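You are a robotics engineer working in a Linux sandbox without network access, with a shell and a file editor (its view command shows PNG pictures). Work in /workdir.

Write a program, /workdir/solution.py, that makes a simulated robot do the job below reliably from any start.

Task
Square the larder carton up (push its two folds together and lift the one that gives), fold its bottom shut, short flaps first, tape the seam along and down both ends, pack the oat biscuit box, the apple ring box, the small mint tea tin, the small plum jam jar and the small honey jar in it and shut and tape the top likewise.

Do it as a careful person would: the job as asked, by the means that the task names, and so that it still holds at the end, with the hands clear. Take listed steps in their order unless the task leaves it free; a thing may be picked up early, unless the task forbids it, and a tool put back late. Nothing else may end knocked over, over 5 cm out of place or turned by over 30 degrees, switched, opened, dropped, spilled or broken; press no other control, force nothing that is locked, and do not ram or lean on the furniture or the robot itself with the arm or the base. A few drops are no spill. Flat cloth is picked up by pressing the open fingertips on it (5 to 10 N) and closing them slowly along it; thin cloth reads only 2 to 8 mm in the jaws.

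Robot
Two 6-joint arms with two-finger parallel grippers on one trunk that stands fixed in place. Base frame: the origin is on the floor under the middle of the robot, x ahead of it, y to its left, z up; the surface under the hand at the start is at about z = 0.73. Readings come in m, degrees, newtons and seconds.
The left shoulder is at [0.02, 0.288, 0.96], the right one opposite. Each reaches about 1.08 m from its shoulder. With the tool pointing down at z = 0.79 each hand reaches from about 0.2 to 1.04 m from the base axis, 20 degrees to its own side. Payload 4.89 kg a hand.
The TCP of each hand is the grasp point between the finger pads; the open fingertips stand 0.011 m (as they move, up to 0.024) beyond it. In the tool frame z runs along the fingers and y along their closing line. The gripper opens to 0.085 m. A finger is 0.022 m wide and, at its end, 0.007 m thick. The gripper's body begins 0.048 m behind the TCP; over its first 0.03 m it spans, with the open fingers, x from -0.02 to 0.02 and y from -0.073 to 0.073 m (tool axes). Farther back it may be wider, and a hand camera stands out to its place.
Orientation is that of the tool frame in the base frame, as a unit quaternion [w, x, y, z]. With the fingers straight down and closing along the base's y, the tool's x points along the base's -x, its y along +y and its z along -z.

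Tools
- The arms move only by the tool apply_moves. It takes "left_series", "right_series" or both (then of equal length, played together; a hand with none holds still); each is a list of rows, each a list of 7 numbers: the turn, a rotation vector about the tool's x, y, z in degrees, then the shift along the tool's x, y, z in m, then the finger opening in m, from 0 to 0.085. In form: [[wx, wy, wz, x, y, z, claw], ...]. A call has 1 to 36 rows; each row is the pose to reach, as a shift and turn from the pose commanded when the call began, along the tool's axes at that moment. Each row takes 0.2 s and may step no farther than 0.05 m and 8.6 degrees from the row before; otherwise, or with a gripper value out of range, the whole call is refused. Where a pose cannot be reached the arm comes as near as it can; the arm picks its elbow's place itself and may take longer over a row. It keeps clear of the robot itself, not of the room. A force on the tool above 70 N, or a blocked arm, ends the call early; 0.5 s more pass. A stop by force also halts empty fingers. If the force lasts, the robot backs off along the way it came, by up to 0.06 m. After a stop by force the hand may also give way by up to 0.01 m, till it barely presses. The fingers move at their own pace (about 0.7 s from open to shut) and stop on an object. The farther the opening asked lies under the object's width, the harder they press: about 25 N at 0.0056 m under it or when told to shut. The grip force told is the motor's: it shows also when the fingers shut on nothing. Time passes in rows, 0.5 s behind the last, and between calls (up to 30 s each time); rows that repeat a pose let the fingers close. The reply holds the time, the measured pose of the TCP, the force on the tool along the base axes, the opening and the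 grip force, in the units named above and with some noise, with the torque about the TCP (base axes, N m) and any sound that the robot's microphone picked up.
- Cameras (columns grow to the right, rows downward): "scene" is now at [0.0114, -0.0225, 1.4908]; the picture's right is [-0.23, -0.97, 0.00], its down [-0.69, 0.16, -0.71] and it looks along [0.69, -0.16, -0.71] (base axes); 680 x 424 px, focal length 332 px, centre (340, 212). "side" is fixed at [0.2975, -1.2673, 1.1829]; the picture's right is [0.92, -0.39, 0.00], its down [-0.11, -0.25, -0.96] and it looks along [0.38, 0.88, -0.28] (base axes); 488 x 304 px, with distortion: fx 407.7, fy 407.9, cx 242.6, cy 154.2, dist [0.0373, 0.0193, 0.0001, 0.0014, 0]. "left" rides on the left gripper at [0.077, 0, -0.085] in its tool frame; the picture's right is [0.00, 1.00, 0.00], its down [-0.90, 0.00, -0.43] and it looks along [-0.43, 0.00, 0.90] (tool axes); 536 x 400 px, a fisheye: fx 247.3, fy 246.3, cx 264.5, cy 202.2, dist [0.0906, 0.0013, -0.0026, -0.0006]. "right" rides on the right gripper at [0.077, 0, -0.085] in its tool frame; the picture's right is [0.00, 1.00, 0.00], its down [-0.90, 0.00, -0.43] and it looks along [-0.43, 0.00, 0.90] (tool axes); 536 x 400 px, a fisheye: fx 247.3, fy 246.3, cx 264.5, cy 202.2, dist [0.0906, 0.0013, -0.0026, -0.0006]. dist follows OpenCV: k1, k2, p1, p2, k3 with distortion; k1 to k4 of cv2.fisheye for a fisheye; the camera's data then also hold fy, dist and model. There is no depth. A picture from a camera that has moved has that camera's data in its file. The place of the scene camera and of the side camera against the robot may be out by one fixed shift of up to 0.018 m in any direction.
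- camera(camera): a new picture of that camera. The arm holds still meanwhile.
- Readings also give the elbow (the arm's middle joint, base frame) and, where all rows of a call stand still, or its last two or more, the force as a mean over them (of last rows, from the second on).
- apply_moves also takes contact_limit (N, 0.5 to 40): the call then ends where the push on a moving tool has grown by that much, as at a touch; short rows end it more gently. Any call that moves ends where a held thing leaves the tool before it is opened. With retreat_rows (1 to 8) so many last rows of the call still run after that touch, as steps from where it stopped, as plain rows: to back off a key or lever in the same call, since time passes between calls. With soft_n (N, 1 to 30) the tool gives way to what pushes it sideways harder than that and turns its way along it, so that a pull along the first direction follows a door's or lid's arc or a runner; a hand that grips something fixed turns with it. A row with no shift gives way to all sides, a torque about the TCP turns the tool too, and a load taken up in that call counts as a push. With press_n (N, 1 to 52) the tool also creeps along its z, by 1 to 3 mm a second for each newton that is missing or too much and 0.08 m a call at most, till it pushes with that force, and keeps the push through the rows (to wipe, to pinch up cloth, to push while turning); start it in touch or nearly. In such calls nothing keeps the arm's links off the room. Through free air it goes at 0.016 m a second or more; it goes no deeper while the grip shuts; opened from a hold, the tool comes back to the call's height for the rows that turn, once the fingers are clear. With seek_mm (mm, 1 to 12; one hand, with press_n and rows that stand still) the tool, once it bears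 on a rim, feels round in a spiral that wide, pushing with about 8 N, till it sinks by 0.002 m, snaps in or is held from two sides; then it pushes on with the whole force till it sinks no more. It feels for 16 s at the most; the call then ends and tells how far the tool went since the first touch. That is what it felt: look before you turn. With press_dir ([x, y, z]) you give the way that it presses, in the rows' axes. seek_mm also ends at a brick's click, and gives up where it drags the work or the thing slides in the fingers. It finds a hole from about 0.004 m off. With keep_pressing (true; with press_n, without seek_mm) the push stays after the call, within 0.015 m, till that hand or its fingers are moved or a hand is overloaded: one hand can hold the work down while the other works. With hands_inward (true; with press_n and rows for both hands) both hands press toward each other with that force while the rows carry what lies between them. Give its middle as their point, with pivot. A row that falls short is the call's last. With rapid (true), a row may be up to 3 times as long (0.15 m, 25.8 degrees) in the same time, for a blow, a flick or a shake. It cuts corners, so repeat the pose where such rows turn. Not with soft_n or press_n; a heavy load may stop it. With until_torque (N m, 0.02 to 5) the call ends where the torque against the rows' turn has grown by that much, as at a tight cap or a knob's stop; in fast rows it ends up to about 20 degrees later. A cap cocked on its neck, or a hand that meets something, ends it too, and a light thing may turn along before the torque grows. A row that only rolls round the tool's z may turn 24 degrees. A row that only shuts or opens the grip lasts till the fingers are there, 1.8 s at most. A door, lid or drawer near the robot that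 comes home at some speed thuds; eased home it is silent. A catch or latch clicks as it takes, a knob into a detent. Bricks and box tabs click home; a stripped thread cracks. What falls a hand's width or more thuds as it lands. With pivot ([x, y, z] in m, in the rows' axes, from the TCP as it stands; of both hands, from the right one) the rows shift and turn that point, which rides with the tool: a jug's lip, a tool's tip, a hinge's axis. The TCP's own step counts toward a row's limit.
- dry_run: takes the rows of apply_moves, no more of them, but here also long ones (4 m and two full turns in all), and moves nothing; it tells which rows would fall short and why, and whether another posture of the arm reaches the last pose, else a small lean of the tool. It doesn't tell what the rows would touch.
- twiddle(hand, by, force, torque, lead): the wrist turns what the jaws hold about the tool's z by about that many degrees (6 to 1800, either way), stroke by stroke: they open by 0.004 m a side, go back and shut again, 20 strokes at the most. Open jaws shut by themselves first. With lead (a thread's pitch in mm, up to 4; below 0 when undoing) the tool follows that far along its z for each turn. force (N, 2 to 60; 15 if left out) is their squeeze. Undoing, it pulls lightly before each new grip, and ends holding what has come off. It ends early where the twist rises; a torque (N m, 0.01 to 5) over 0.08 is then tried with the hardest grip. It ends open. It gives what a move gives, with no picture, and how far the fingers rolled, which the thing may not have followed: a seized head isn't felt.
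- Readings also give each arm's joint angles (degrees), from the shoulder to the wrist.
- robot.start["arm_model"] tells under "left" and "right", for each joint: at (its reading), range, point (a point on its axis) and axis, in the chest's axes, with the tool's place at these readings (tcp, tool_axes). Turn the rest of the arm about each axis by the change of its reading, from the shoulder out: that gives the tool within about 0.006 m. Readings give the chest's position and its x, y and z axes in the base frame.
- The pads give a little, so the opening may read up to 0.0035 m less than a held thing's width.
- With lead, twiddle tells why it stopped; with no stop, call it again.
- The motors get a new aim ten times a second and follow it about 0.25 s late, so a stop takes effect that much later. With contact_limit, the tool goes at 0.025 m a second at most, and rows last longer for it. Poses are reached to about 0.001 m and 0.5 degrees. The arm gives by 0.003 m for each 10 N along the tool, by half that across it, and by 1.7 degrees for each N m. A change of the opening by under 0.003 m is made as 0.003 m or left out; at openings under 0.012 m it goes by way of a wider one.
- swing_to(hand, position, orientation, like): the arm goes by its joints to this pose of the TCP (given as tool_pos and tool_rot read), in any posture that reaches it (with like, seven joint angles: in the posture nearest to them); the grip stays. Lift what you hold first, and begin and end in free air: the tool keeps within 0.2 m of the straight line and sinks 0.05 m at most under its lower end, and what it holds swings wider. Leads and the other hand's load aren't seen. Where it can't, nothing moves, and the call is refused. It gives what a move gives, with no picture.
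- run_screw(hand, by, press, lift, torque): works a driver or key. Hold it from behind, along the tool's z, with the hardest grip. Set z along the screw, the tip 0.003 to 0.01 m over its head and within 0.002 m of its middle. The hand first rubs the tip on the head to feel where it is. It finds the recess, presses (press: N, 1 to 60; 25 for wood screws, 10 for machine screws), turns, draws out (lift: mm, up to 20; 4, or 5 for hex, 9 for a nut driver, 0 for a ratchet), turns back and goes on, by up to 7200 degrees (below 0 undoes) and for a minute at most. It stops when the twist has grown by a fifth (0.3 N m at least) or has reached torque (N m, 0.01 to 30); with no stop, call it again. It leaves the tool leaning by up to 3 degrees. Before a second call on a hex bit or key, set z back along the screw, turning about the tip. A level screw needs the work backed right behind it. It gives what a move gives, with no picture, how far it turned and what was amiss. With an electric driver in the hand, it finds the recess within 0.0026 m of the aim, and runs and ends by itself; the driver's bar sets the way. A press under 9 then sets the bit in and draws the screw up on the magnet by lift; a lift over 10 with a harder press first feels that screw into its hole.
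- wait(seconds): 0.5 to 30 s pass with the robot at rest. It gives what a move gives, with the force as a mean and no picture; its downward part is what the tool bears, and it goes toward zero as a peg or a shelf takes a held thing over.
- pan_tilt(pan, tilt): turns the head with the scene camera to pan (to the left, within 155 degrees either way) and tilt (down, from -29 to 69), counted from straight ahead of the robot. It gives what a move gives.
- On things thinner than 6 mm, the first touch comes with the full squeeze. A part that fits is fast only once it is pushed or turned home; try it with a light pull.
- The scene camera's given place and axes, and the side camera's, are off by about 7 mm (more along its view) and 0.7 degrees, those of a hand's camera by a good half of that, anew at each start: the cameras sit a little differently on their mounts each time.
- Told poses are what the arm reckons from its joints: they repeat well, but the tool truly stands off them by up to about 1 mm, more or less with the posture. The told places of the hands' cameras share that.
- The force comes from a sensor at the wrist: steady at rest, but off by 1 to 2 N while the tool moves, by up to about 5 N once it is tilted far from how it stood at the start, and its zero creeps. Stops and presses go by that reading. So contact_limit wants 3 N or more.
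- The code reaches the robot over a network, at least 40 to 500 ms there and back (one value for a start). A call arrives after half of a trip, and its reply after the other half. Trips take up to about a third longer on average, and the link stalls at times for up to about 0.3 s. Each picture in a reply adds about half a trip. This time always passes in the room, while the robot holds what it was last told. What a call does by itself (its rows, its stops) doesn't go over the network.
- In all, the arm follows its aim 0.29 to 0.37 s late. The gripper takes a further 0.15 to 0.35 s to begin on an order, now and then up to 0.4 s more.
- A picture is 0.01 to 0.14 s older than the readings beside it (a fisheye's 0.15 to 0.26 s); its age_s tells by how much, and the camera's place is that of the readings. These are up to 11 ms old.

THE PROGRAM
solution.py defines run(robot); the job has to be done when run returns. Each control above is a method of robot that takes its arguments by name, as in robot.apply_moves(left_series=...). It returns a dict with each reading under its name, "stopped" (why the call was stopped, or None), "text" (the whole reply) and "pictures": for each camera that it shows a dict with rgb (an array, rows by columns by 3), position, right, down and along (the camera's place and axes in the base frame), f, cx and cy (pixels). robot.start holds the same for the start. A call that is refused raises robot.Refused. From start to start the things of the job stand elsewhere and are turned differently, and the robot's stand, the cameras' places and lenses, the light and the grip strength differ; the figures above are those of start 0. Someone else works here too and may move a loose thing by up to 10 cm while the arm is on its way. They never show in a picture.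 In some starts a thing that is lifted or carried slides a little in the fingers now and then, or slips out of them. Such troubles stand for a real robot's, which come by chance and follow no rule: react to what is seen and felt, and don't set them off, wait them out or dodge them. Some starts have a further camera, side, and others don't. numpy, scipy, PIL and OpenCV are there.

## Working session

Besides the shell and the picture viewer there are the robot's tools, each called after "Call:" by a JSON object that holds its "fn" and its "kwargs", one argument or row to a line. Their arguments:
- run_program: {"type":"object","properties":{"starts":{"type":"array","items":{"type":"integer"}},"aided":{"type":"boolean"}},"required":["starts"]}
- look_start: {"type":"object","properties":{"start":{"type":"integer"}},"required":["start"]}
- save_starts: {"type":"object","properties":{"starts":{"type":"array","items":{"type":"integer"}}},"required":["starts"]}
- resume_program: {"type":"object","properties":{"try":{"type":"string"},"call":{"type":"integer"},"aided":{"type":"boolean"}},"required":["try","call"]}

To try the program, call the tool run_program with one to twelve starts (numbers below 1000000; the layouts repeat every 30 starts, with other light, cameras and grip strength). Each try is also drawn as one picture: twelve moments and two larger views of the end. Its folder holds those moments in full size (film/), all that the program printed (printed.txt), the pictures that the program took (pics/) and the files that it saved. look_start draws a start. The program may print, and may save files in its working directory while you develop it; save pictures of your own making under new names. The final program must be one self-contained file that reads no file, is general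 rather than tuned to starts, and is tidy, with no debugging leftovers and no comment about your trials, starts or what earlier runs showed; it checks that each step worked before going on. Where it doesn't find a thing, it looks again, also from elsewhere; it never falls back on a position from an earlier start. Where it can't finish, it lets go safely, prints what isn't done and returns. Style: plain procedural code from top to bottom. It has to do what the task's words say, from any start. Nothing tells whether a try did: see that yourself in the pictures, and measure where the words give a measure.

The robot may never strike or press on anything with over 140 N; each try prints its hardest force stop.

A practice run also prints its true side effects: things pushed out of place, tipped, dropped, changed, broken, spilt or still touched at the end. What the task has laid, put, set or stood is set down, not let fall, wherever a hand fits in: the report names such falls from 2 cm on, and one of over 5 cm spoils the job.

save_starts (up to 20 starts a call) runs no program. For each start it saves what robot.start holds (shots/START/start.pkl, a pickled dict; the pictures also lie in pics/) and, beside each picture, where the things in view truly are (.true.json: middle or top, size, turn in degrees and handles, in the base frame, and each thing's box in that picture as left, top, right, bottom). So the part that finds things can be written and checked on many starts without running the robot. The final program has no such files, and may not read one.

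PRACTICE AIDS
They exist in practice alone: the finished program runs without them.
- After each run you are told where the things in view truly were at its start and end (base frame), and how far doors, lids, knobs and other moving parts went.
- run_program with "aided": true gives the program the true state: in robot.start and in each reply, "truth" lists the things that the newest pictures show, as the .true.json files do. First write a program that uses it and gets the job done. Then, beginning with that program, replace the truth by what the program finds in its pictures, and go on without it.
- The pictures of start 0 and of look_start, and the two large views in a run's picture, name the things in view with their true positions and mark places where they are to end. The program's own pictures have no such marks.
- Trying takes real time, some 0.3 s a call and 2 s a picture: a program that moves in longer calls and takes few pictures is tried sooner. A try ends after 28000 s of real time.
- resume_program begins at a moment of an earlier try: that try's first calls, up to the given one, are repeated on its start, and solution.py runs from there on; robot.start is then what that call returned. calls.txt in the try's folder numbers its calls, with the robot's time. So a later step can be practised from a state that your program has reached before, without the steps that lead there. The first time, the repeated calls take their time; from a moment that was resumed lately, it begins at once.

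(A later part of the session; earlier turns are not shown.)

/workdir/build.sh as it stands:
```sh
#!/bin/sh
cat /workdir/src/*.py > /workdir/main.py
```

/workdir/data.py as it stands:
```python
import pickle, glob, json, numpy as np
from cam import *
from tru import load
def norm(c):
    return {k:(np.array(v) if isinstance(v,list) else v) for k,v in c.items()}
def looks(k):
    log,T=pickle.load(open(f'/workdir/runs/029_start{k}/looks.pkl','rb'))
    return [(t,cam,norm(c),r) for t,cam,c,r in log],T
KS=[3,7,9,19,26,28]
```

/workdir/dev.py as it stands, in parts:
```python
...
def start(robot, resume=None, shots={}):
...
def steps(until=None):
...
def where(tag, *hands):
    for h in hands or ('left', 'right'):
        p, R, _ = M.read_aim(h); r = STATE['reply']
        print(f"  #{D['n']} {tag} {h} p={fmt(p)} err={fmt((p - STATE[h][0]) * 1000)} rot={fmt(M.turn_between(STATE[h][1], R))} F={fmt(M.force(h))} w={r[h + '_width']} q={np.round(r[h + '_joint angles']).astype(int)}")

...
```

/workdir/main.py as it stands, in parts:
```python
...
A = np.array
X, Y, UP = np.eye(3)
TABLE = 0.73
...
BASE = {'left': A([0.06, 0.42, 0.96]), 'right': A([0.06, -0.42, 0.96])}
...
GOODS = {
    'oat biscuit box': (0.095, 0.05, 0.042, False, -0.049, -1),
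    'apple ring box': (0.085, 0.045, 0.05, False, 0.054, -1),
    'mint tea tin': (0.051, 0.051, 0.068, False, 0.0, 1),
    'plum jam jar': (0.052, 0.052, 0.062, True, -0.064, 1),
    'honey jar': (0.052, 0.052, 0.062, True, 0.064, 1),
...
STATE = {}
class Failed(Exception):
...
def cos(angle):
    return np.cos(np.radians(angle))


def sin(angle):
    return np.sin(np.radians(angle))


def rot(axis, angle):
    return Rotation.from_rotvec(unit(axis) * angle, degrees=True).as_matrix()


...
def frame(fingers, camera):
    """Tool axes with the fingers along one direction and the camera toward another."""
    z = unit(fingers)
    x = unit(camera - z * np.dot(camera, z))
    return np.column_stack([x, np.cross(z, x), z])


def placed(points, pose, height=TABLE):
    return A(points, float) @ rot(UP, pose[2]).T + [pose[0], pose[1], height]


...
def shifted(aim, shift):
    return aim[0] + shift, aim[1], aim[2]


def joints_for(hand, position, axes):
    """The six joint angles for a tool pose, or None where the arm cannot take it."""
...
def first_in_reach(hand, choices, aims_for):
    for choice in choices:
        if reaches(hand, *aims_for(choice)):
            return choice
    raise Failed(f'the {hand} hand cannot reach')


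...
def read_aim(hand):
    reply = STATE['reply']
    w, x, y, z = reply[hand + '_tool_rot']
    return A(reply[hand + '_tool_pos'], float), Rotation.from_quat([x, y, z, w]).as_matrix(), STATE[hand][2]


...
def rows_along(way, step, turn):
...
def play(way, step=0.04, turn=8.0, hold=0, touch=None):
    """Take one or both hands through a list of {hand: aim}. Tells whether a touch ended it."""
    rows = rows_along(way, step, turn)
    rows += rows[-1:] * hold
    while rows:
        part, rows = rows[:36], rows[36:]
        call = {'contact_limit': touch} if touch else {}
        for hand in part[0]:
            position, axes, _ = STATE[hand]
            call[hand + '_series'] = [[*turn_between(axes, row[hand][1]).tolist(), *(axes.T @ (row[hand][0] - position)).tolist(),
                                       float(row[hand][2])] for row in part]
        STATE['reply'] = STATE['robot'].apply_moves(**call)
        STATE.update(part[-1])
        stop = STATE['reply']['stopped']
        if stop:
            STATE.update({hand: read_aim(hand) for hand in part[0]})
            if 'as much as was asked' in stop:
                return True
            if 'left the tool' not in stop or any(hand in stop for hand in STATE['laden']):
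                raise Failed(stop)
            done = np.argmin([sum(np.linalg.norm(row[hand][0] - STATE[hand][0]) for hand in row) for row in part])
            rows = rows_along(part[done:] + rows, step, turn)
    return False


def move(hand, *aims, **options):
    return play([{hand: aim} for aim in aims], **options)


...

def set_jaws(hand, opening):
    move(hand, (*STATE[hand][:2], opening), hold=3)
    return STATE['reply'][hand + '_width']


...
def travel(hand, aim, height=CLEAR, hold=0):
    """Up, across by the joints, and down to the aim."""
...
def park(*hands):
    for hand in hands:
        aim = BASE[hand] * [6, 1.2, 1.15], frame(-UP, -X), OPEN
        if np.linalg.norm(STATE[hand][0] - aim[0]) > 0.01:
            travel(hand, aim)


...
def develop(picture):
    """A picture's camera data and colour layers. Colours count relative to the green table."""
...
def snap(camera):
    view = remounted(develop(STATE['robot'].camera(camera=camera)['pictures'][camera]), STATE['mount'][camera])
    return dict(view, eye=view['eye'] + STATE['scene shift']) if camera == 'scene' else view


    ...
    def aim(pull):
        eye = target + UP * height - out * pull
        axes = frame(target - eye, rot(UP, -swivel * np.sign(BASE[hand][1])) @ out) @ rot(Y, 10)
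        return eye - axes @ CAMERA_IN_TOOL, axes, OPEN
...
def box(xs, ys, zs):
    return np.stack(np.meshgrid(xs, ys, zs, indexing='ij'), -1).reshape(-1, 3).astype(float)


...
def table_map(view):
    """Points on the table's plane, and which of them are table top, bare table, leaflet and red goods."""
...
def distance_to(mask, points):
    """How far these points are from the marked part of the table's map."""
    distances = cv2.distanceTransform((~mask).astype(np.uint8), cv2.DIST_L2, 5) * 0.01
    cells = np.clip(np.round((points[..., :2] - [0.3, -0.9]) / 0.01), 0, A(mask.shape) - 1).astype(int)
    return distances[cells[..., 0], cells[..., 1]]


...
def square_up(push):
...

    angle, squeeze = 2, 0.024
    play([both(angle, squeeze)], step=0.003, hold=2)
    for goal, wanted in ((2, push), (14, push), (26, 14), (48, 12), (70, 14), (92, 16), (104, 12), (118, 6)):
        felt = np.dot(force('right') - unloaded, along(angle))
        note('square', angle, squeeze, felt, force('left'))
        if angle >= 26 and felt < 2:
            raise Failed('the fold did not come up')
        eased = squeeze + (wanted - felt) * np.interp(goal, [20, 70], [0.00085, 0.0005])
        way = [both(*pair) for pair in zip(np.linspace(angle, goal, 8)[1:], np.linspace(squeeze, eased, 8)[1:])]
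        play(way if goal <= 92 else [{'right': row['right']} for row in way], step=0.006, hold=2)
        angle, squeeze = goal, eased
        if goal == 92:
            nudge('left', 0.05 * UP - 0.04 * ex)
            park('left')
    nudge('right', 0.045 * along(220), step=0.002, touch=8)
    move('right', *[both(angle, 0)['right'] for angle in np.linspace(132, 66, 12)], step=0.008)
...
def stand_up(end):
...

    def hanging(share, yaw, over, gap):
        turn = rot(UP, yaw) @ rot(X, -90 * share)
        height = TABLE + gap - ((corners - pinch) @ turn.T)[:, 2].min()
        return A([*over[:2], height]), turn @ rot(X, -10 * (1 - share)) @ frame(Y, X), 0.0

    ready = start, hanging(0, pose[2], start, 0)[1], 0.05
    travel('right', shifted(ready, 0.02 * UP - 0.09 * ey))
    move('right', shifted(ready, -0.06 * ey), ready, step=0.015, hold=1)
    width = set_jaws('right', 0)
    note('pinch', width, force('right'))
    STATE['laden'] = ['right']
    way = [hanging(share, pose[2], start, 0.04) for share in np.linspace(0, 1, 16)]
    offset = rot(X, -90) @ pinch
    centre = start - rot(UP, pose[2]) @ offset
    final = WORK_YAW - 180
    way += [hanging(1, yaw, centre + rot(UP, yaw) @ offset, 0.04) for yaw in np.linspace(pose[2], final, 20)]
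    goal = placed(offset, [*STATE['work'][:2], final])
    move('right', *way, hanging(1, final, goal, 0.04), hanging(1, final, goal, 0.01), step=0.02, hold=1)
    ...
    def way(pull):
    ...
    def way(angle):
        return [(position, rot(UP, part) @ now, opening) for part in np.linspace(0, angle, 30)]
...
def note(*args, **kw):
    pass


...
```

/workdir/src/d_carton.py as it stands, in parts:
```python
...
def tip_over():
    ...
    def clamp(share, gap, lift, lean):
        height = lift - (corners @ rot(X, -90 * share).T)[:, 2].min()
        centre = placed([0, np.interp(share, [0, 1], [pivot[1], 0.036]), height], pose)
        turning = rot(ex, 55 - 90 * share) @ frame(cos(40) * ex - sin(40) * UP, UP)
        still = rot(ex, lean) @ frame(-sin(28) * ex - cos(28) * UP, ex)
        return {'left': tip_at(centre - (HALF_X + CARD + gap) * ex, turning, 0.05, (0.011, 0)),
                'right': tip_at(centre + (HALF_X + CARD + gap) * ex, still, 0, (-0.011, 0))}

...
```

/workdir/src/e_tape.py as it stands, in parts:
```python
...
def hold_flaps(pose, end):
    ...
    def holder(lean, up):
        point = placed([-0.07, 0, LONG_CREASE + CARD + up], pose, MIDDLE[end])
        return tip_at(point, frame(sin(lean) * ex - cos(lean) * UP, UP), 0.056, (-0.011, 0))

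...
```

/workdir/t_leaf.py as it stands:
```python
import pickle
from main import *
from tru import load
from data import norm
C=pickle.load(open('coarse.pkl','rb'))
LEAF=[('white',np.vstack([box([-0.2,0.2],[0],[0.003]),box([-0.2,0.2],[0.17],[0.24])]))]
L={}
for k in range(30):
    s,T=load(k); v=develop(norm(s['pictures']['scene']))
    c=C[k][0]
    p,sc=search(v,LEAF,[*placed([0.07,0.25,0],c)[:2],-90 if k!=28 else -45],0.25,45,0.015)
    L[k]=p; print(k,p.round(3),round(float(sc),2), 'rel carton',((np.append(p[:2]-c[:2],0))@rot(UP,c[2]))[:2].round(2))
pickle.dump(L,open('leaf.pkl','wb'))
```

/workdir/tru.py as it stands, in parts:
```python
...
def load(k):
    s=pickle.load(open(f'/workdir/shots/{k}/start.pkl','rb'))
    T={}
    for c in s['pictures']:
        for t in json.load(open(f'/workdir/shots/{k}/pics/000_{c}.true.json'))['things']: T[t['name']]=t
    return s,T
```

```bash
cd /workdir && sed -i 's/box(\[-0.2,0.2\],\[0\],\[0.003\]),box(\[-0.2,0.2\],\[0.17\],\[0.24\])/box([-0.212,0.212],[0],[0.0]),box([-0.212,0.212],[0.145],[0.26])/' t_leaf.py && python t_leaf.py | awk '{printf "%s ", $0; if (NR%2==0) print ""}' | cut -c1-160
python - <<'EOF'
s=open('/workdir/src/a_base.py').read()
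old=s[s.index("        stop = STATE['reply']['stopped']\n"):s.index("            STATE.update({hand: read_aim(hand) for hand in part[0]})")]
new="""        stop = STATE['reply']['stopped']
        for hand in part[0]:
            if f'{hand} hand out of reach' in STATE['reply']['text'] and np.linalg.norm(read_aim(hand)[0] - STATE[hand][0]) > 0.003:
                stop = stop or f'the {hand} hand cannot reach'
        if stop:
"""
s=s.replace(old,new)
open('/workdir/src/a_base.py','w').write(s)
s=open('/workdir/src/d_carton.py').read()
a=s.index("    def hanging(share"); b=s.index("    width = set_jaws('right', 0)\n    note('pinch'")
s=s[:a]+'''    def hanging(share, yaw, over, gap):
        turn = rot(UP, yaw) @ rot(X, -90 * share)
        height = TABLE + gap - ((corners - pinch) @ turn.T)[:, 2].min()
        return A([*over[:2], height]), turn @ rot(X, -dip * (1 - share)) @ frame(Y, X), 0.0

    def approach(dip):
        ready = start, rot(UP, pose[2]) @ rot(X, -dip) @ frame(Y, X), 0.05
        return shifted(ready, 0.03 * UP - 0.075 * ey), shifted(ready, -0.06 * ey), ready

    dip = first_in_reach('right', range(10, 34, 2), approach)
    travel('right', approach(dip)[0])
    move('right', *approach(dip), step=0.015, hold=1)
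'''+s[b:]
open('/workdir/src/d_carton.py','w').write(s)
EOF
cat > fake.py <<'EOF'
"""Offline: play the whole job on nominal poses, report reach and clearance."""
import sys, re, pickle, types, traceback, numpy as np
from tru import load
from data import norm
src = open('main.py').read()
src = re.sub(r"raise Failed\((?!f?'the [^\n]*(cannot reach|out of reach))", "(", src).replace("eased = squeeze + ", "eased = squeeze + 0 * ")
M = types.ModuleType('M'); exec(compile(src, 'main.py', 'exec'), M.__dict__)
from numpy import array as A
S = M.STATE; UP = M.UP
C, L = pickle.load(open('coarse.pkl', 'rb')), pickle.load(open('leaf.pkl', 'rb'))
LIM = A([[-170, 170], [-95, 112], [8, 164], [-66, 273], [8, 170], [-175, 175]])
W = {}
def spheres(hand, aim):
    q = M.joints_for(hand, *aim[:2]); side = np.sign(M.BASE[hand][1]); z = aim[1][:, 2]
    out, across = M.rot(UP, -side * q[0]).T[:2]; ac = -side * across
    el = M.BASE[hand] + 0.425 * (M.sin(q[1]) * out + M.cos(q[1]) * UP)
    w1 = el + 0.392 * (M.sin(q[1] + q[2]) * out + M.cos(q[1] + q[2]) * UP)
    w2 = w1 + 0.134 * ac; w3 = aim[0] - 0.242 * z; link = (w3 - w2) / 0.1
    seg = lambda a, b, n, r, nm: [(p, r, nm) for p in np.linspace(a, b, n)]
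    P = seg(el, w1, 10, 0.04, 'fore') + seg(w1 - 0.015 * ac, w2, 5, 0.041, 'w1') + seg(w2 - 0.02 * link, w3, 4, 0.041, 'w2') + seg(w3 - 0.02 * z, aim[0] - 0.135 * z, 5, 0.04, 'w3')
    h = aim[2] / 2
    for nm, pts in (('tip', M.box([-.011, .011], [-h - .007, h + .007], [0.011 if h > .035 else 0.02])), ('joint', M.box([-.012, .012], [-h - .031, h + .031], [-.028])),
                    ('knuckle', M.box([-.018, .018], [-.068, 0, .068], [-.076])), ('cam', M.box([.068, .1], [-.018, .018], [-.085, -.115])), ('back', M.box([-.057], [-.018, .018], [-.085, -.12]))):
        P += [(p, 0, nm) for p in aim[0] + pts @ aim[1].T]
    return A([p for p, _, _ in P]), A([r for _, r, _ in P]), [n for _, _, n in P]
def boxdist(P, c, R, half):
    d = np.abs((P - c) @ R) - half
    return np.linalg.norm(np.maximum(d, 0), axis=1) + np.minimum(d.max(1), 0)
def flag(key, val):
    key = (W['step'],) + key
    if key not in W['out'] or val < W['out'][key][0]: W['out'][key] = (val, W['line'])
def check(hands):
    sp = {}
    for h in ('left', 'right'):
        q = M.joints_for(h, *S[h][:2])
        if q is None: flag((h, 'FAR'), -1); return
        m = np.minimum(q - LIM[:, 0], LIM[:, 1] - q)
        if h in hands:
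            if m.min() < 1: flag((h, f'LIMIT{m.argmin()}'), m.min() / 1000)
            if h in W['q'] and np.abs(q - W['q'][h]).max() > 40: flag((h, f'JUMP{np.abs(q - W["q"][h]).argmax()}'), -1)
        W['q'][h] = q
        sp[h] = spheres(h, S[h])
    for h in hands:
        P, r, nm = sp[h]; tips = A([n in ('tip',) for n in nm]); fingers = A([n in ('tip', 'joint') for n in nm])
        obs = {'table': np.where(M.distance_to(W['table']['top'], P) < r + 0.02, P[:, 2] - 0.73 + tips * 0.1 + 0.005, 1)}
        lp = L[W['k']]
        obs['leaf'] = boxdist(P, M.placed([0, 0.0725, 0.13], lp), M.rot(UP, lp[2]) @ M.rot(M.X, -29), A([0.212, 0.003, 0.15]))
        for n, (p, st, _) in W['goods'].items():
            half = A(M.GOODS[n][:3]) / 2
            obs[n.split()[0]] = boxdist(P, M.placed([0, 0, st + half[2]], p), M.rot(UP, p[2]), half) + (0.1 * fingers if W['step'].startswith('pack') else 0)
        if not (W['step'].startswith('tape') and h == 'right'):
            g = S['gun']; obs['gun'] = boxdist(P, M.placed([0, 0, 0.029], g), M.rot(UP, g[2]), A([0.154, 0.062, 0.029]))
        if W['step'].startswith(('tape', 'fold')) or W['step'].startswith('pack'):
            c = S['carton']; top = 0.18 if 'bottom' in W['step'] or 'pack' in W['step'] else 0.108
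            d = boxdist(P, M.placed([0, 0, top / 2], c), M.rot(UP, c[2]), A([0.113, 0.078, top / 2])) + 0.1 * tips
            obs['carton'] = np.where(r > 0, d, 1) if 'pack' in W['step'] else d + 0.1 * fingers * ('fold' in W['step'])
        o = 'left' if h == 'right' else 'right'
        obs['arm'] = (np.linalg.norm(P[:, None] - sp[o][0], axis=2) - sp[o][1]).min(1) - 0.01
        for n, d in obs.items():
            d = d - r
            if d.min() < W['tol']: flag((h, nm[d.argmin()], n), d.min())
def play(way, step=0.04, turn=8.0, hold=0, touch=None, **kw):
    st = traceback.extract_stack(); W['line'] = next(f'{f.name}:{f.lineno}' for f in st[::-1][1:] if f.name not in ('move', 'nudge', 'travel', 'set_jaws', 'park')) + ('T' if any(f.name == 'travel' for f in st) else '')
    rows = M.rows_along(way, step, turn)
    W['time'] += 0.2 * (len(rows) + hold) + 0.8
    if touch and step <= 0.002: rows = rows[:max(1, len(rows) // 2)]
    for i, row in enumerate(rows):
        S.update(row)
        if step > 0.01 or i % 3 == 0 or i == len(rows) - 1: check(list(row))
    for h in way[0]: S['reply'][h + '_width'] = S[h][2]
    return bool(touch and step <= 0.002)
M.play = play
M.force = lambda h: np.zeros(3)
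M.snap = lambda c: W['view']
M.read_aim = lambda h: S[h]
M.search = lambda view, body, guess, *a: (A(guess, float), 1.0)
M.polish = lambda f, start, steps: A(start, float)
M.gun_in_hand = lambda: (M.GUN_SLANT, M.GUN_GRIP)
M.calibrate0 = M.calibrate
def find_goods(view, names, near, span):
    if span < 0.1: W['goods'][names[0]] = (A(near), 0, 1)
    return {n: W['goods'][n] for n in names}
M.find_goods = find_goods
pick0 = M.pick
def pick(hand, name, goods, leans):
    W['goods'].pop(name, None); W['log'].append(f'{name[:3]}:{hand[0]}')
    return pick0(hand, name, goods, leans)
M.pick = pick
def job(k, tol=0.005, only=None):
    s, T = load(k); W.update(k=k, out={}, q={}, step='survey', tol=tol, time=0, log=[])
    W['view'] = M.develop(norm(s['pictures']['scene'])); W['table'] = M.table_map(W['view'])
    W['goods'] = {n: (A([*t['centre'][:2], t['yaw']]), 0.01, 1) for n in M.GOODS for m, t in T.items() if m.endswith(n) and 'goal' not in m}
    S.clear(); S.update({'robot': None, 'reply': dict(s), 'laden': [], 'scene shift': np.zeros(3), 'mount': {c: np.zeros(6) for c in ('scene', 'left', 'right')}})
    for h in M.BASE:
        w, x, y, z = s[h + '_tool_rot']; S[h] = A(s[h + '_tool_pos']), M.Rotation.from_quat([x, y, z, w]).as_matrix(), 0.085
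    S['gun'] = C[k][1]
    M.find_on_table = lambda name, *a: (M.park('left', 'right'), C[k][0] if 'carton' in name else C[k][1])[1]
    M.agreement = lambda *a: 1.0
    errs = []
    for name, step in M.STEPS:
        W['step'] = name
        try: step()
        except M.Failed as e:
            errs.append(f'{name}: {e} @' + ' '.join(f'{f.name}:{f.lineno}' for f in traceback.extract_tb(e.__traceback__)[2:-1]))
            if name.startswith('stand'): S['carton'] = S['work']
    print(f"--- {k} work {S['work'].round(2)} t={W['time']:.0f}", ' '.join(x for x in W['log']) if len(W['log']) != 5 else '')
    for e in errs: print('    !!', e)
    for key, (v, line) in W['out'].items(): print('      ', *key, f'{v * 1000:.0f}', line)
if __name__ == '__main__':
    for k in map(int, sys.argv[1:]) if sys.argv[1:] else range(30): job(k)
EOF
./build.sh; time python fake.py 0 1 2
```

```text
0 [  0.988  -0.308 -98.931] 0.89 rel carton [0.1  0.26] 1 [  1.048  -0.104 -80.229] 0.83 rel carton [-0.16  0.21] 
2 [  1.133  -0.167 -97.242] 0.85 rel carton [0.01 0.36] 3 [  1.142  -0.198 -89.337] 0.8 rel carton [-0.01  0.27] 
4 [  0.934  -0.246 -87.084] 0.65 rel carton [0.05 0.29] 5 [  1.049  -0.288 -90.783] 0.86 rel carton [0.06 0.27] 
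6 [  1.015  -0.218 -88.531] 0.58 rel carton [0.07 0.27] 7 [   1.187   -0.326 -107.32 ] 0.71 rel carton [-0.03  0.33] 
8 [  1.054  -0.191 -85.136] 0.81 rel carton [-0.06  0.22] 9 [  0.99   -0.115 -83.952] 0.87 rel carton [0.15 0.22] 
10 [  1.047  -0.34  -90.732] 0.76 rel carton [0.2  0.17] 11 [  1.015  -0.182 -91.969] 0.74 rel carton [-0.09  0.21] 
12 [  1.004  -0.364 -89.652] 0.75 rel carton [0.07 0.26] 13 [  1.092  -0.241 -96.888] 0.38 rel carton [0.01 0.31] 
14 [  1.075  -0.299 -95.173] 0.86 rel carton [0.03 0.28] 15 [   1.105   -0.108 -107.306] 0.76 rel carton [0.1  0.33] 
16 [  1.008  -0.192 -89.104] 0.92 rel carton [0.07 0.26] 17 [  1.108  -0.232 -90.343] 0.89 rel carton [0.07 0.27] 
18 [  1.028  -0.286 -82.507] 0.64 rel carton [0.17 0.17] 19 [  1.031  -0.204 -86.676] 0.83 rel carton [0.12 0.29] 
20 [  1.118  -0.304 -99.496] 0.65 rel carton [0.14 0.27] 21 [ 1.1270e+00 -5.1000e-02 -8.5112e+01] 0.7 rel carton [-0.12  0.26] 
22 [   1.16    -0.196 -103.537] 0.84 rel carton [-0.02  0.34] 23 [   1.059   -0.107 -103.414] 0.74 rel carton [0.07 0.27] 
24 [  1.038  -0.355 -88.676] 0.71 rel carton [0.07 0.26] 25 [  0.938  -0.315 -89.668] 0.69 rel carton [0.12 0.23] 
26 [   1.19    -0.334 -109.336] 0.62 rel carton [-0.    0.31] 27 [  1.04   -0.27  -91.707] 0.59 rel carton [0.1  0.26] 
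28 [ 9.1600e-01 -3.0000e-02 -4.7566e+01] 0.69 rel carton [0.12 0.22] 29 [   1.115   -0.169 -107.12 ] 0.56 rel carton [-0.1   0.25] 
--- 0 work [  0.73  -0.23 -45.  ] t=1038 oat:r app:l app:r min:r plu:r hon:r
       tape bottom left LIMIT5 -4 hold_beside_seam:875
       tape bottom left JUMP5 -1000 hold_beside_seam:875
       tip over left LIMIT5 -2 tip_over:669
       tip over left JUMP5 -1000 tip_over:669
       pack oat biscuit box right w3 carton -34 put_in_carton:1034
       pack apple ring box right w3 carton -26 put_in_carton:1034
       pack mint tea tin right w3 carton -9 put_in_carton:1034
       pack plum jam jar right w3 carton -14 put_in_carton:1034
       pack honey jar right w3 carton -14 put_in_carton:1034
       tape top left LIMIT5 -4 hold_beside_seam:875
       tape top left JUMP5 -1000 hold_beside_seam:875
--- 1 work [  0.82  -0.11 -45.  ] t=1155 oat:l oat:r app:l app:r min:l min:r plu:l plu:r hon:r
       square right tip gun 1 square_up:553
       square right joint gun 2 square_up:578
       tape bottom left LIMIT5 -4 hold_beside_seam:875
       tape bottom left JUMP5 -1000 hold_beside_seam:875
       tip over left LIMIT5 -1 tip_over:669
       pack oat biscuit box right w3 carton -34 put_in_carton:1034
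       pack apple ring box right w3 carton -26 put_in_carton:1034
       pack mint tea tin right w3 carton -7 put_in_carton:1034
       pack plum jam jar right w3 carton -14 put_in_carton:1034
       pack honey jar right w3 carton -24 put_in_carton:1034
       tape top left LIMIT5 -4 hold_beside_seam:875
       tape top left JUMP5 -1000 hold_beside_seam:875
--- 2 work [  0.79  -0.18 -45.  ] t=984 
       square right joint gun 2 square_up:547
       tape bottom left LIMIT5 -4 hold_beside_seam:875
       tape bottom left JUMP5 -1000 hold_beside_seam:875
       tip over left LIMIT5 -5 tip_over:673T
       tip over left JUMP5 -1000 tip_over:669
       pack oat biscuit box right w3 carton -44 put_in_carton:1034
       pack apple ring box right w3 carton -30 put_in_carton:1034
       pack mint tea tin right w3 carton -7 put_in_carton:1034
       pack plum jam jar right w3 carton -14 put_in_carton:1034
       pack honey jar right w3 carton -19 put_in_carton:1034
       tape top left LIMIT5 -4 hold_beside_seam:875
       tape top left JUMP5 -1000 hold_beside_seam:875
real	0m22.669s
user	0m22.122s
sys	0m0.119s
```

```bash
cd /workdir && python - <<'EOF'
s=open('src/d_carton.py').read()
s=s.replace("frame(cos(40) * ex - sin(40) * UP, UP)","frame(cos(40) * ex - sin(40) * UP, -UP)").replace("turning, 0.05, (0.011, 0))","turning, 0.05, (-0.011, 0))")
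open('src/d_carton.py','w').write(s)
s=open('src/e_tape.py').read()
s=s.replace("frame(sin(lean) * ex - cos(lean) * UP, UP), 0.056, (-0.011, 0))","frame(sin(lean) * ex - cos(lean) * UP, -UP), 0.056, (0.011, 0))")
open('src/e_tape.py','w').write(s)
s=open('fake.py').read()
s=s.replace("""obs['gun'] = boxdist(P, M.placed([0, 0, 0.029], g), M.rot(UP, g[2]), A([0.154, 0.062, 0.029]))""",
"""Rg = M.rot(UP, g[2]); Q = P - M.placed([0.036, 0.008, 0], g)
            obs['gun'] = np.minimum.reduce([np.hypot(np.maximum(np.hypot(Q[:, 0], Q[:, 1]) - 0.054, 0), np.maximum(Q[:, 2] - 0.058, 0)), boxdist(P, M.placed([-0.09, -0.017, 0.029], g), Rg, A([0.063, 0.011, 0.02])), boxdist(P, M.placed([0.115, -0.04, 0.029], g), Rg, A([0.04, 0.022, 0.029]))])""")
s=s.replace("""            obs['carton'] = np.where(r > 0, d, 1) if 'pack' in W['step'] else d + 0.1 * fingers * ('fold' in W['step'])
""","""            obs['carton'] = d + 0.1 * fingers * ('fold' in W['step'])
            if 'pack' in W['step']:
                obs['carton'] = np.minimum.reduce([boxdist(P, M.placed([sx * 0.1117, sy * 0.0767, 0.09], c), M.rot(UP, c[2]), A([0.0017 if sx else 0.11, 0.0017 if sy else 0.075, 0.0895])) for sx, sy in ((1, 0), (-1, 0), (0, 1), (0, -1))])
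""")
open('fake.py','w').write(s)
EOF
./build.sh; (python fake.py $(seq 0 14) > /tmp/f1.txt & python fake.py $(seq 15 29) > /tmp/f2.txt; wait); cat /tmp/f1.txt /tmp/f2.txt | grep -v 'tape top' | cut -c1-150
```

```text
--- 0 work [  0.73  -0.23 -45.  ] t=1039 oat:r app:l app:r min:r plu:r hon:r
       pack oat biscuit box right knuckle carton 4 put_in_carton:1033
       pack oat biscuit box right joint carton 3 let_go:1019
       pack apple ring box right knuckle carton 4 put_in_carton:1033
       pack mint tea tin right knuckle carton 4 put_in_carton:1033
       pack mint tea tin right joint carton 2 let_go:1019
       pack plum jam jar right knuckle carton 4 put_in_carton:1033
       pack plum jam jar right joint carton 2 let_go:1019
       pack honey jar right knuckle carton 4 put_in_carton:1033
       pack honey jar right joint carton 2 let_go:1019
--- 1 work [  0.82  -0.11 -45.  ] t=1157 oat:l oat:r app:l app:r min:l min:r plu:l plu:r hon:r
       pack oat biscuit box right knuckle carton 4 put_in_carton:1033
       pack oat biscuit box right joint carton 3 let_go:1019
       pack apple ring box right knuckle carton 4 put_in_carton:1033
       pack mint tea tin right knuckle carton 5 put_in_carton:1033
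       pack mint tea tin right joint carton 2 let_go:1019
       pack plum jam jar right knuckle carton 4 put_in_carton:1033
       pack plum jam jar right joint carton 2 let_go:1019
       pack honey jar right knuckle carton 2 put_in_carton:1033
       pack honey jar right joint carton 0 let_go:1019
--- 2 work [  0.79  -0.18 -45.  ] t=986 
       pack oat biscuit box right knuckle carton 2 put_in_carton:1033
       pack oat biscuit box right joint carton 1 let_go:1019
       pack apple ring box right knuckle carton 3 put_in_carton:1033
       pack mint tea tin right knuckle carton 5 put_in_carton:1033
       pack mint tea tin right joint carton 2 let_go:1019
       pack plum jam jar right knuckle carton 4 put_in_carton:1033
       pack plum jam jar right joint carton 2 let_go:1019
       pack honey jar right knuckle carton 3 put_in_carton:1033
       pack honey jar right joint carton 1 let_go:1019
--- 3 work [  0.85  -0.17 -45.  ] t=1229 oat:l oat:r app:l app:r min:l min:r plu:l plu:r hon:l hon:r
       pack oat biscuit box right knuckle carton 4 put_in_carton:1033
       pack oat biscuit box right joint carton 3 let_go:1019
       pack apple ring box right knuckle carton 4 put_in_carton:1033
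       pack mint tea tin right knuckle carton 3 put_in_carton:1033
       pack mint tea tin right joint carton 2 let_go:1019
       pack plum jam jar right knuckle carton 4 put_in_carton:1033
       pack plum jam jar right joint carton 2 let_go:1019
       pack honey jar right knuckle carton 4 put_in_carton:1033
       pack honey jar right joint carton 2 let_go:1019
--- 4 work [  0.64  -0.13 -45.  ] t=1048 oat:r app:r min:r plu:r hon:l hon:r
       pack oat biscuit box right knuckle carton 2 put_in_carton:1033
       pack oat biscuit box right joint carton 1 let_go:1019
       pack apple ring box right knuckle carton 4 put_in_carton:1033
       pack mint tea tin right knuckle carton 5 put_in_carton:1033
       pack mint tea tin right joint carton 2 let_go:1019
       pack plum jam jar right knuckle carton 2 put_in_carton:1033
       pack plum jam jar right joint carton 0 let_go:1019
       pack honey jar right knuckle carton 4 put_in_carton:1033
       pack honey jar right joint carton 2 let_go:1019
--- 5 work [  0.78  -0.22 -45.  ] t=1117 oat:r app:r min:l min:r plu:l plu:r hon:l hon:r
       pack oat biscuit box right knuckle carton 3 put_in_carton:1033
       pack oat biscuit box right joint carton 2 let_go:1019
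       pack apple ring box right knuckle carton 4 put_in_carton:1033
       pack mint tea tin right knuckle carton 5 put_in_carton:1033
       pack mint tea tin right joint carton 2 let_go:1019
       pack plum jam jar right knuckle carton 4 put_in_carton:1033
       pack plum jam jar right joint carton 2 let_go:1019
       pack honey jar right knuckle carton 4 put_in_carton:1033
       pack honey jar right joint carton 2 let_go:1019
--- 6 work [  0.74  -0.1  -45.  ] t=1197 oat:l oat:r app:l app:r min:l min:r plu:l plu:r hon:l hon:r
       pack oat biscuit box right knuckle carton 4 put_in_carton:1033
       pack oat biscuit box right joint carton 3 let_go:1019
       pack apple ring box right knuckle carton 4 put_in_carton:1033
       pack mint tea tin right knuckle carton 5 put_in_carton:1033
       pack mint tea tin right joint carton 2 let_go:1019
       pack plum jam jar right knuckle carton 4 put_in_carton:1033
       pack plum jam jar right joint carton 2 let_go:1019
       pack honey jar right knuckle carton 4 put_in_carton:1033
       pack honey jar right joint carton 2 let_go:1019
--- 7 work [  0.88  -0.35 -45.  ] t=807 
    !! tape bottom: the left hand cannot reach @tape:928 tape_seam:903 hold_beside_seam:873
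    !! tip over: the right hand cannot reach @
       square left knuckle plum 4 square_up:548
       pack oat biscuit box right tip arm -12 look:292T
       pack oat biscuit box right joint arm -18 look:292T
       pack oat biscuit box right back arm -38 look:292T
       pack oat biscuit box right cam arm -25 pick:996T
       pack oat biscuit box right fore arm -71 pick:1013
       pack oat biscuit box right w2 arm -86 pick:1006
       pack oat biscuit box right w3 arm -4 put_in_carton:1034
       pack oat biscuit box right knuckle carton 4 put_in_carton:1033
       pack oat biscuit box right joint carton 3 let_go:1019
       pack apple ring box right tip arm -12 look:292T
       pack apple ring box right joint arm -18 look:292T
       pack apple ring box right back arm -38 look:292T
       pack apple ring box right fore arm -55 pick:1013
       pack apple ring box right w1 arm -71 pick:1006
       pack apple ring box right w2 arm -17 put_in_carton:1034
       pack apple ring box right knuckle carton 4 put_in_carton:1033
       pack mint tea tin right tip arm -22 put_in_carton:1030T
       pack mint tea tin right joint arm -18 look:292T
       pack mint tea tin right back arm -38 look:292T
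       pack mint tea tin right knuckle arm -5 pick:996T
       pack mint tea tin right cam arm -46 pick:1013
       pack mint tea tin right fore arm -74 pick:1006
       pack mint tea tin right knuckle carton 5 put_in_carton:1033
       pack mint tea tin right w1 arm -1 put_in_carton:1034
       pack mint tea tin right joint carton 2 let_go:1019
       pack plum jam jar right tip arm -12 look:292T
       pack plum jam jar right joint arm -32 pick:996T
       pack plum jam jar right back arm -38 look:292T
       pack plum jam jar right cam arm -37 pick:996T
       pack plum jam jar right w1 arm -59 pick:1013
       pack plum jam jar right w2 arm -76 pick:1006
       pack plum jam jar right w3 arm -9 put_in_carton:1034
       pack plum jam jar right knuckle carton 4 put_in_carton:1033
       pack plum jam jar right joint carton 2 let_go:1019
       pack honey jar right tip arm -12 look:292T
       pack honey jar right joint arm -18 look:292T
       pack honey jar right back arm -38 look:292T
       pack honey jar right w2 arm -54 pick:996T
       pack honey jar right w1 arm -76 pick:1013
       pack honey jar right cam arm 4 put_in_carton:1031
       pack honey jar right knuckle carton 4 put_in_carton:1033
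       pack honey jar right joint carton 2 let_go:1019
       fold top right cam arm -32 fold_short_flaps:706
       fold top right tip arm -2 fold_long_flaps:720
       fold top right joint arm -2 fold_long_flaps:720
       fold top left knuckle arm 4 fold_long_flaps:731T
       fold top left joint arm -7 fold_long_flaps:731T
       fold top left tip arm -9 fold_long_flaps:731T
--- 8 work [  0.78  -0.17 -45.  ] t=1119 oat:l oat:r app:r min:r plu:l plu:r hon:l hon:r
       pack oat biscuit box right knuckle carton 4 put_in_carton:1033
       pack oat biscuit box right joint carton 3 let_go:1019
       pack apple ring box right knuckle carton 4 put_in_carton:1033
       pack mint tea tin right knuckle carton 4 put_in_carton:1033
       pack mint tea tin right joint carton 2 let_go:1019
       pack plum jam jar right knuckle carton 4 put_in_carton:1033
       pack plum jam jar right joint carton 2 let_go:1019
       pack honey jar right knuckle carton 4 put_in_carton:1033
       pack honey jar right joint carton 2 let_go:1019
--- 9 work [  0.72  -0.12 -45.  ] t=1118 oat:l oat:r app:r min:r plu:l plu:r hon:l hon:r
       pack oat biscuit box right knuckle carton 4 put_in_carton:1033
       pack oat biscuit box right joint carton 3 let_go:1019
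       pack apple ring box right knuckle carton 4 put_in_carton:1033
       pack mint tea tin right knuckle carton 4 put_in_carton:1033
       pack mint tea tin right joint carton 2 let_go:1019
       pack plum jam jar right knuckle carton 4 put_in_carton:1033
       pack plum jam jar right joint carton 2 let_go:1019
       pack honey jar right knuckle carton 4 put_in_carton:1033
       pack honey jar right joint carton 2 let_go:1019
--- 10 work [  0.77  -0.17 -45.  ] t=1118 oat:l oat:r app:l app:r min:r plu:r hon:l hon:r
       pack oat biscuit box right knuckle carton 4 put_in_carton:1033
       pack oat biscuit box right joint carton 3 let_go:1019
       pack apple ring box right knuckle carton 4 put_in_carton:1033
       pack mint tea tin right knuckle carton 5 put_in_carton:1033
       pack mint tea tin right joint carton 2 let_go:1019
       pack plum jam jar right knuckle carton 4 put_in_carton:1033
       pack plum jam jar right joint carton 2 let_go:1019
       pack honey jar right knuckle carton 4 put_in_carton:1033
       pack honey jar right joint carton 2 let_go:1019
--- 11 work [  0.74  -0.24 -45.  ] t=1000 
       pack oat biscuit box right knuckle carton 4 put_in_carton:1033
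       pack oat biscuit box right joint carton 3 let_go:1019
       pack apple ring box right knuckle carton 4 put_in_carton:1033
       pack mint tea tin right knuckle carton 5 put_in_carton:1033
       pack mint tea tin right joint carton 2 let_go:1019
       pack plum jam jar right knuckle carton 4 put_in_carton:1033
       pack plum jam jar right joint carton 2 let_go:1019
       pack honey jar right knuckle carton 4 put_in_carton:1033
       pack honey jar right joint carton 2 let_go:1019
--- 12 work [  0.74  -0.35 -45.  ] t=996 
       pack oat biscuit box right knuckle carton 3 put_in_carton:1033
       pack oat biscuit box right joint carton 2 let_go:1019
       pack apple ring box right knuckle carton 4 put_in_carton:1033
       pack mint tea tin right knuckle carton 5 put_in_carton:1033
       pack mint tea tin right joint carton 2 let_go:1019
       pack plum jam jar right knuckle carton 4 put_in_carton:1033
       pack plum jam jar right joint carton 2 let_go:1019
       pack honey jar right knuckle carton 4 put_in_carton:1033
       pack honey jar right joint carton 2 let_go:1019
--- 13 work [  0.76  -0.19 -45.  ] t=985 
       pack oat biscuit box right knuckle carton 4 put_in_carton:1033
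       pack oat biscuit box right joint carton 3 let_go:1019
       pack apple ring box right knuckle carton 4 put_in_carton:1033
       pack mint tea tin right knuckle carton 3 put_in_carton:1033
       pack mint tea tin right joint carton 2 let_go:1019
       pack plum jam jar right knuckle carton 2 put_in_carton:1033
       pack plum jam jar right joint carton 0 let_go:1019
       pack honey jar right knuckle carton 4 put_in_carton:1033
       pack honey jar right joint carton 2 let_go:1019
--- 14 work [  0.77  -0.24 -45.  ] t=1038 oat:r app:r min:l min:r plu:r hon:r
       pack oat biscuit box right knuckle carton 4 put_in_carton:1033
       pack oat biscuit box right joint carton 3 let_go:1019
       pack apple ring box right knuckle carton 2 put_in_carton:1033
       pack mint tea tin right knuckle carton 5 put_in_carton:1033
       pack mint tea tin right joint carton 2 let_go:1019
       pack plum jam jar right knuckle carton 4 put_in_carton:1033
       pack plum jam jar right joint carton 2 let_go:1019
       pack honey jar right knuckle carton 4 put_in_carton:1033
       pack honey jar right joint carton 2 let_go:1019
--- 15 work [  0.78  -0.19 -45.  ] t=990 
       pack oat biscuit box right knuckle carton 3 put_in_carton:1033
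       pack oat biscuit box right joint carton 2 let_go:1019
       pack apple ring box right knuckle carton 3 put_in_carton:1033
       pack mint tea tin right knuckle carton 5 put_in_carton:1033
       pack mint tea tin right joint carton 2 let_go:1019
       pack plum jam jar right knuckle carton 4 put_in_carton:1033
       pack plum jam jar right joint carton 2 let_go:1019
       pack honey jar right knuckle carton 3 put_in_carton:1033
       pack honey jar right joint carton 1 let_go:1019
--- 16 work [  0.75  -0.19 -45.  ] t=953 oat:r min:r plu:r hon:r
    !! pack apple ring box: the apple ring box is out of reach @pack:1075
       square left knuckle plum -3 square_up:581
       pack oat biscuit box right knuckle carton 3 put_in_carton:1033
       pack oat biscuit box right joint carton 2 let_go:1019
       pack mint tea tin right knuckle carton 5 put_in_carton:1033
       pack mint tea tin right joint carton 2 let_go:1019
       pack plum jam jar right knuckle carton 4 put_in_carton:1033
       pack plum jam jar right joint carton 2 let_go:1019
       pack honey jar right knuckle carton 4 put_in_carton:1033
       pack honey jar right joint carton 2 let_go:1019
--- 17 work [  0.84  -0.21 -45.  ] t=1077 oat:r app:r min:l min:r plu:r hon:l hon:r
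       pack oat biscuit box right knuckle carton 2 put_in_carton:1033
       pack oat biscuit box right joint carton 1 let_go:1019
       pack apple ring box right knuckle carton 2 put_in_carton:1033
       pack mint tea tin right knuckle carton 5 put_in_carton:1033
       pack mint tea tin right joint carton 2 let_go:1019
       pack plum jam jar right knuckle carton 4 put_in_carton:1033
       pack plum jam jar right joint carton 2 let_go:1019
       pack honey jar right knuckle carton 4 put_in_carton:1033
       pack honey jar right joint carton 2 let_go:1019
--- 18 work [  0.75  -0.23 -45.  ] t=993 
       square right LIMIT2 0 square_up:546T
       pack oat biscuit box right knuckle carton 4 put_in_carton:1033
       pack oat biscuit box right joint carton 3 let_go:1019
       pack apple ring box right knuckle carton 4 put_in_carton:1033
       pack mint tea tin right knuckle carton 5 put_in_carton:1033
       pack mint tea tin right joint carton 2 let_go:1019
       pack plum jam jar right knuckle carton 4 put_in_carton:1033
       pack plum jam jar right joint carton 2 let_go:1019
       pack honey jar right knuckle carton 4 put_in_carton:1033
       pack honey jar right joint carton 2 let_go:1019
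--- 19 work [  0.74  -0.21 -45.  ] t=1073 oat:l oat:r app:l app:r min:r plu:r hon:r
       pack oat biscuit box right knuckle carton 4 put_in_carton:1033
       pack oat biscuit box right joint carton 3 let_go:1019
       pack apple ring box right knuckle carton 4 put_in_carton:1033
       pack mint tea tin right knuckle carton 5 put_in_carton:1033
       pack mint tea tin right joint carton 2 let_go:1019
       pack plum jam jar right knuckle carton 4 put_in_carton:1033
       pack plum jam jar right joint carton 2 let_go:1019
       pack honey jar right knuckle carton 4 put_in_carton:1033
       pack honey jar right joint carton 2 let_go:1019
--- 20 work [  0.8   -0.18 -45.  ] t=1195 oat:l oat:r app:r min:l min:r plu:l plu:r hon:l hon:r
       square right joint gun 1 square_up:547
       pack oat biscuit box right knuckle carton 4 put_in_carton:1033
       pack oat biscuit box right joint carton 3 let_go:1019
       pack apple ring box right knuckle carton 4 put_in_carton:1033
       pack mint tea tin right knuckle carton 5 put_in_carton:1033
       pack mint tea tin right joint carton 2 let_go:1019
       pack plum jam jar right knuckle carton 4 put_in_carton:1033
       pack plum jam jar right joint carton 2 let_go:1019
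       pack honey jar right knuckle carton 4 put_in_carton:1033
       pack honey jar right joint carton 2 let_go:1019
--- 21 work [  0.84  -0.1  -45.  ] t=970 oat:l oat:r app:l app:r min:l min:r plu:l plu:r hon:l hon:r
    !! tape bottom: the tape gun is out of reach @tape:927
       square right joint gun 4 square_up:547
       pack oat biscuit box right FAR -1000 put_in_carton:1030T
       pack oat biscuit box right knuckle carton 4 put_in_carton:1033
       pack oat biscuit box right joint carton 3 let_go:1019
       pack oat biscuit box right LIMIT2 -2 put_in_carton:1040
       pack apple ring box right knuckle carton 4 put_in_carton:1033
       pack mint tea tin right knuckle carton 5 put_in_carton:1033
       pack mint tea tin right joint carton 2 let_go:1019
       pack plum jam jar right knuckle carton 4 put_in_carton:1033
       pack plum jam jar right joint carton 2 let_go:1019
       pack honey jar right knuckle carton 4 put_in_carton:1033
       pack honey jar right joint carton 2 let_go:1019
--- 22 work [  0.84  -0.22 -45.  ] t=1106 oat:l oat:r app:l app:r min:r plu:r hon:r
       pack oat biscuit box right knuckle carton 4 put_in_carton:1033
       pack oat biscuit box right joint carton 3 let_go:1019
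       pack apple ring box right knuckle carton 4 put_in_carton:1033
       pack mint tea tin right knuckle carton 3 put_in_carton:1033
       pack mint tea tin right joint carton 2 let_go:1019
       pack plum jam jar right knuckle carton 4 put_in_carton:1033
       pack plum jam jar right joint carton 2 let_go:1019
       pack honey jar right knuckle carton 4 put_in_carton:1033
       pack honey jar right joint carton 2 let_go:1019
--- 23 work [  0.78  -0.1  -45.  ] t=958 min:r min:r plu:r hon:r
    !! pack oat biscuit box: the oat biscuit box is out of reach @pack:1075
    !! pack apple ring box: the apple ring box is out of reach @pack:1075
       square left knuckle plum 3 square_up:578
       square left knuckle honey 2 square_up:581
       pack mint tea tin right knuckle carton 5 put_in_carton:1033
       pack mint tea tin right joint carton 2 let_go:1019
       pack plum jam jar right knuckle carton 4 put_in_carton:1033
       pack plum jam jar right joint carton 2 let_go:1019
       pack honey jar right knuckle carton 2 put_in_carton:1033
       pack honey jar right joint carton 0 let_go:1019
--- 24 work [  0.78  -0.25 -45.  ] t=994 
       pack oat biscuit box right knuckle carton 4 put_in_carton:1033
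       pack oat biscuit box right joint carton 3 let_go:1019
       pack apple ring box right knuckle carton 4 put_in_carton:1033
       pack mint tea tin right knuckle carton 5 put_in_carton:1033
       pack mint tea tin right joint carton 2 let_go:1019
       pack plum jam jar right knuckle carton 4 put_in_carton:1033
       pack plum jam jar right joint carton 2 let_go:1019
       pack honey jar right knuckle carton 2 put_in_carton:1033
       pack honey jar right joint carton 0 let_go:1019
--- 25 work [  0.68  -0.22 -45.  ] t=1020 oat:r app:l app:r min:r plu:r hon:r
       pack oat biscuit box right knuckle carton 2 put_in_carton:1033
       pack oat biscuit box right joint carton 1 let_go:1019
       pack apple ring box right knuckle carton 4 put_in_carton:1033
       pack mint tea tin right knuckle carton 5 put_in_carton:1033
       pack mint tea tin right joint carton 2 let_go:1019
       pack plum jam jar right knuckle carton 4 put_in_carton:1033
       pack plum jam jar right joint carton 2 let_go:1019
       pack honey jar right knuckle carton 4 put_in_carton:1033
       pack honey jar right joint carton 2 let_go:1019
--- 26 work [  0.9  -0.3 -45. ] t=958 oat:r app:r plu:l plu:r hon:l hon:r
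    !! tape bottom: the left hand cannot reach @tape:928 tape_seam:903 hold_beside_seam:873
    !! tip over: the right hand cannot reach @
    !! pack mint tea tin: the mint tea tin is out of reach @pack:1075
       fold bottom right FAR -1000 fold_short_flaps:711
       stand upright right cam arm 5 stand_up:629
       pack oat biscuit box right w2 arm -85 pick:1005
       pack oat biscuit box right cam arm -33 pick:996T
       pack oat biscuit box right fore arm -71 pick:996T
       pack oat biscuit box right joint arm 0 put_in_carton:1031
       pack oat biscuit box right tip arm -23 put_in_carton:1030T
       pack oat biscuit box right FAR -1000 put_in_carton:1030T
       pack oat biscuit box right LIMIT2 -7 put_in_carton:1031
       pack oat biscuit box right back arm 0 put_in_carton:1034
       pack oat biscuit box right knuckle carton 3 put_in_carton:1033
       pack oat biscuit box right joint carton 2 let_go:1019
       pack apple ring box right FAR -1000 look:292T
       pack apple ring box right w2 arm -56 look:292T
       pack apple ring box right w1 arm -73 pick:1013
       pack apple ring box right cam arm -2 put_in_carton:1031
       pack apple ring box right knuckle carton 3 put_in_carton:1033
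       pack mint tea tin right w2 arm -56 look:292T
       pack mint tea tin left w2 arm -66 scene_views:437T
       pack mint tea tin left w3 arm -78 scene_views:437T
       pack mint tea tin left cam arm -41 scene_views:437T
       pack mint tea tin left knuckle arm -47 scene_views:437T
       pack mint tea tin left joint arm -36 scene_views:437T
       pack mint tea tin left tip arm -31 scene_views:437T
       pack plum jam jar right knuckle carton 4 put_in_carton:1033
       pack plum jam jar right joint carton 2 let_go:1019
       pack honey jar right knuckle carton 4 put_in_carton:1033
       pack honey jar right joint carton 2 let_go:1019
--- 27 work [  0.78  -0.21 -45.  ] t=1072 oat:l oat:r app:l app:r min:r plu:r hon:r
       pack oat biscuit box right knuckle carton 4 put_in_carton:1033
       pack oat biscuit box right joint carton 3 let_go:1019
       pack apple ring box right knuckle carton 4 put_in_carton:1033
       pack mint tea tin right knuckle carton 4 put_in_carton:1033
       pack mint tea tin right joint carton 2 let_go:1019
       pack plum jam jar right knuckle carton 4 put_in_carton:1033
       pack plum jam jar right joint carton 2 let_go:1019
       pack honey jar right knuckle carton 4 put_in_carton:1033
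       pack honey jar right joint carton 2 let_go:1019
--- 28 work [  0.73  -0.14 -45.  ] t=949 
    !! stand: the right hand cannot reach @stand_up:617
       square right knuckle gun 1 square_up:548
       pack oat biscuit box right knuckle carton 4 put_in_carton:1033
       pack oat biscuit box right joint carton 3 let_go:1019
       pack apple ring box right knuckle carton 4 put_in_carton:1033
       pack mint tea tin right knuckle carton 5 put_in_carton:1033
       pack mint tea tin right joint carton 2 let_go:1019
       pack plum jam jar right knuckle carton 4 put_in_carton:1033
       pack plum jam jar right joint carton 2 let_go:1019
       pack honey jar right knuckle carton 4 put_in_carton:1033
       pack honey jar right joint carton 2 let_go:1019
--- 29 work [  0.79  -0.18 -45.  ] t=1054 oat:r app:r min:l min:r plu:r hon:r
       pack oat biscuit box right knuckle carton 4 put_in_carton:1033
       pack oat biscuit box right joint carton 3 let_go:1019
       pack apple ring box right knuckle carton 4 put_in_carton:1033
       pack mint tea tin right knuckle carton 5 put_in_carton:1033
       pack mint tea tin right joint carton 2 let_go:1019
       pack plum jam jar right knuckle carton 3 put_in_carton:1033
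       pack plum jam jar right joint carton 1 let_go:1019
       pack honey jar right knuckle carton 4 put_in_carton:1033
       pack honey jar right joint carton 2 let_go:1019
```

```bash
cd /workdir && sed -i "s/    for key, (v, line) in W\['out'\].items(): print/    for key, (v, line) in W['out'].items():\n        if not (key[0].startswith('pack') and key[-1] == 'carton' and v > -0.001) and not errs and key[0] != 'tape top': print/" fake.py
cat > solution.py <<'EOF'
import sys
sys.path.insert(0, '/workdir')
import dev

def run(robot):
    dev.start(robot, ('031', 47), shots={'pinch': ['scene', 'side'], 'hanging': ['scene', 'side'], 'short flap': ['scene'], 'short flaps held': ['scene', 'side'], 'long flap shut': ['scene']})
    dev.steps('tape bottom')
EOF
```

```text
(no output)
```

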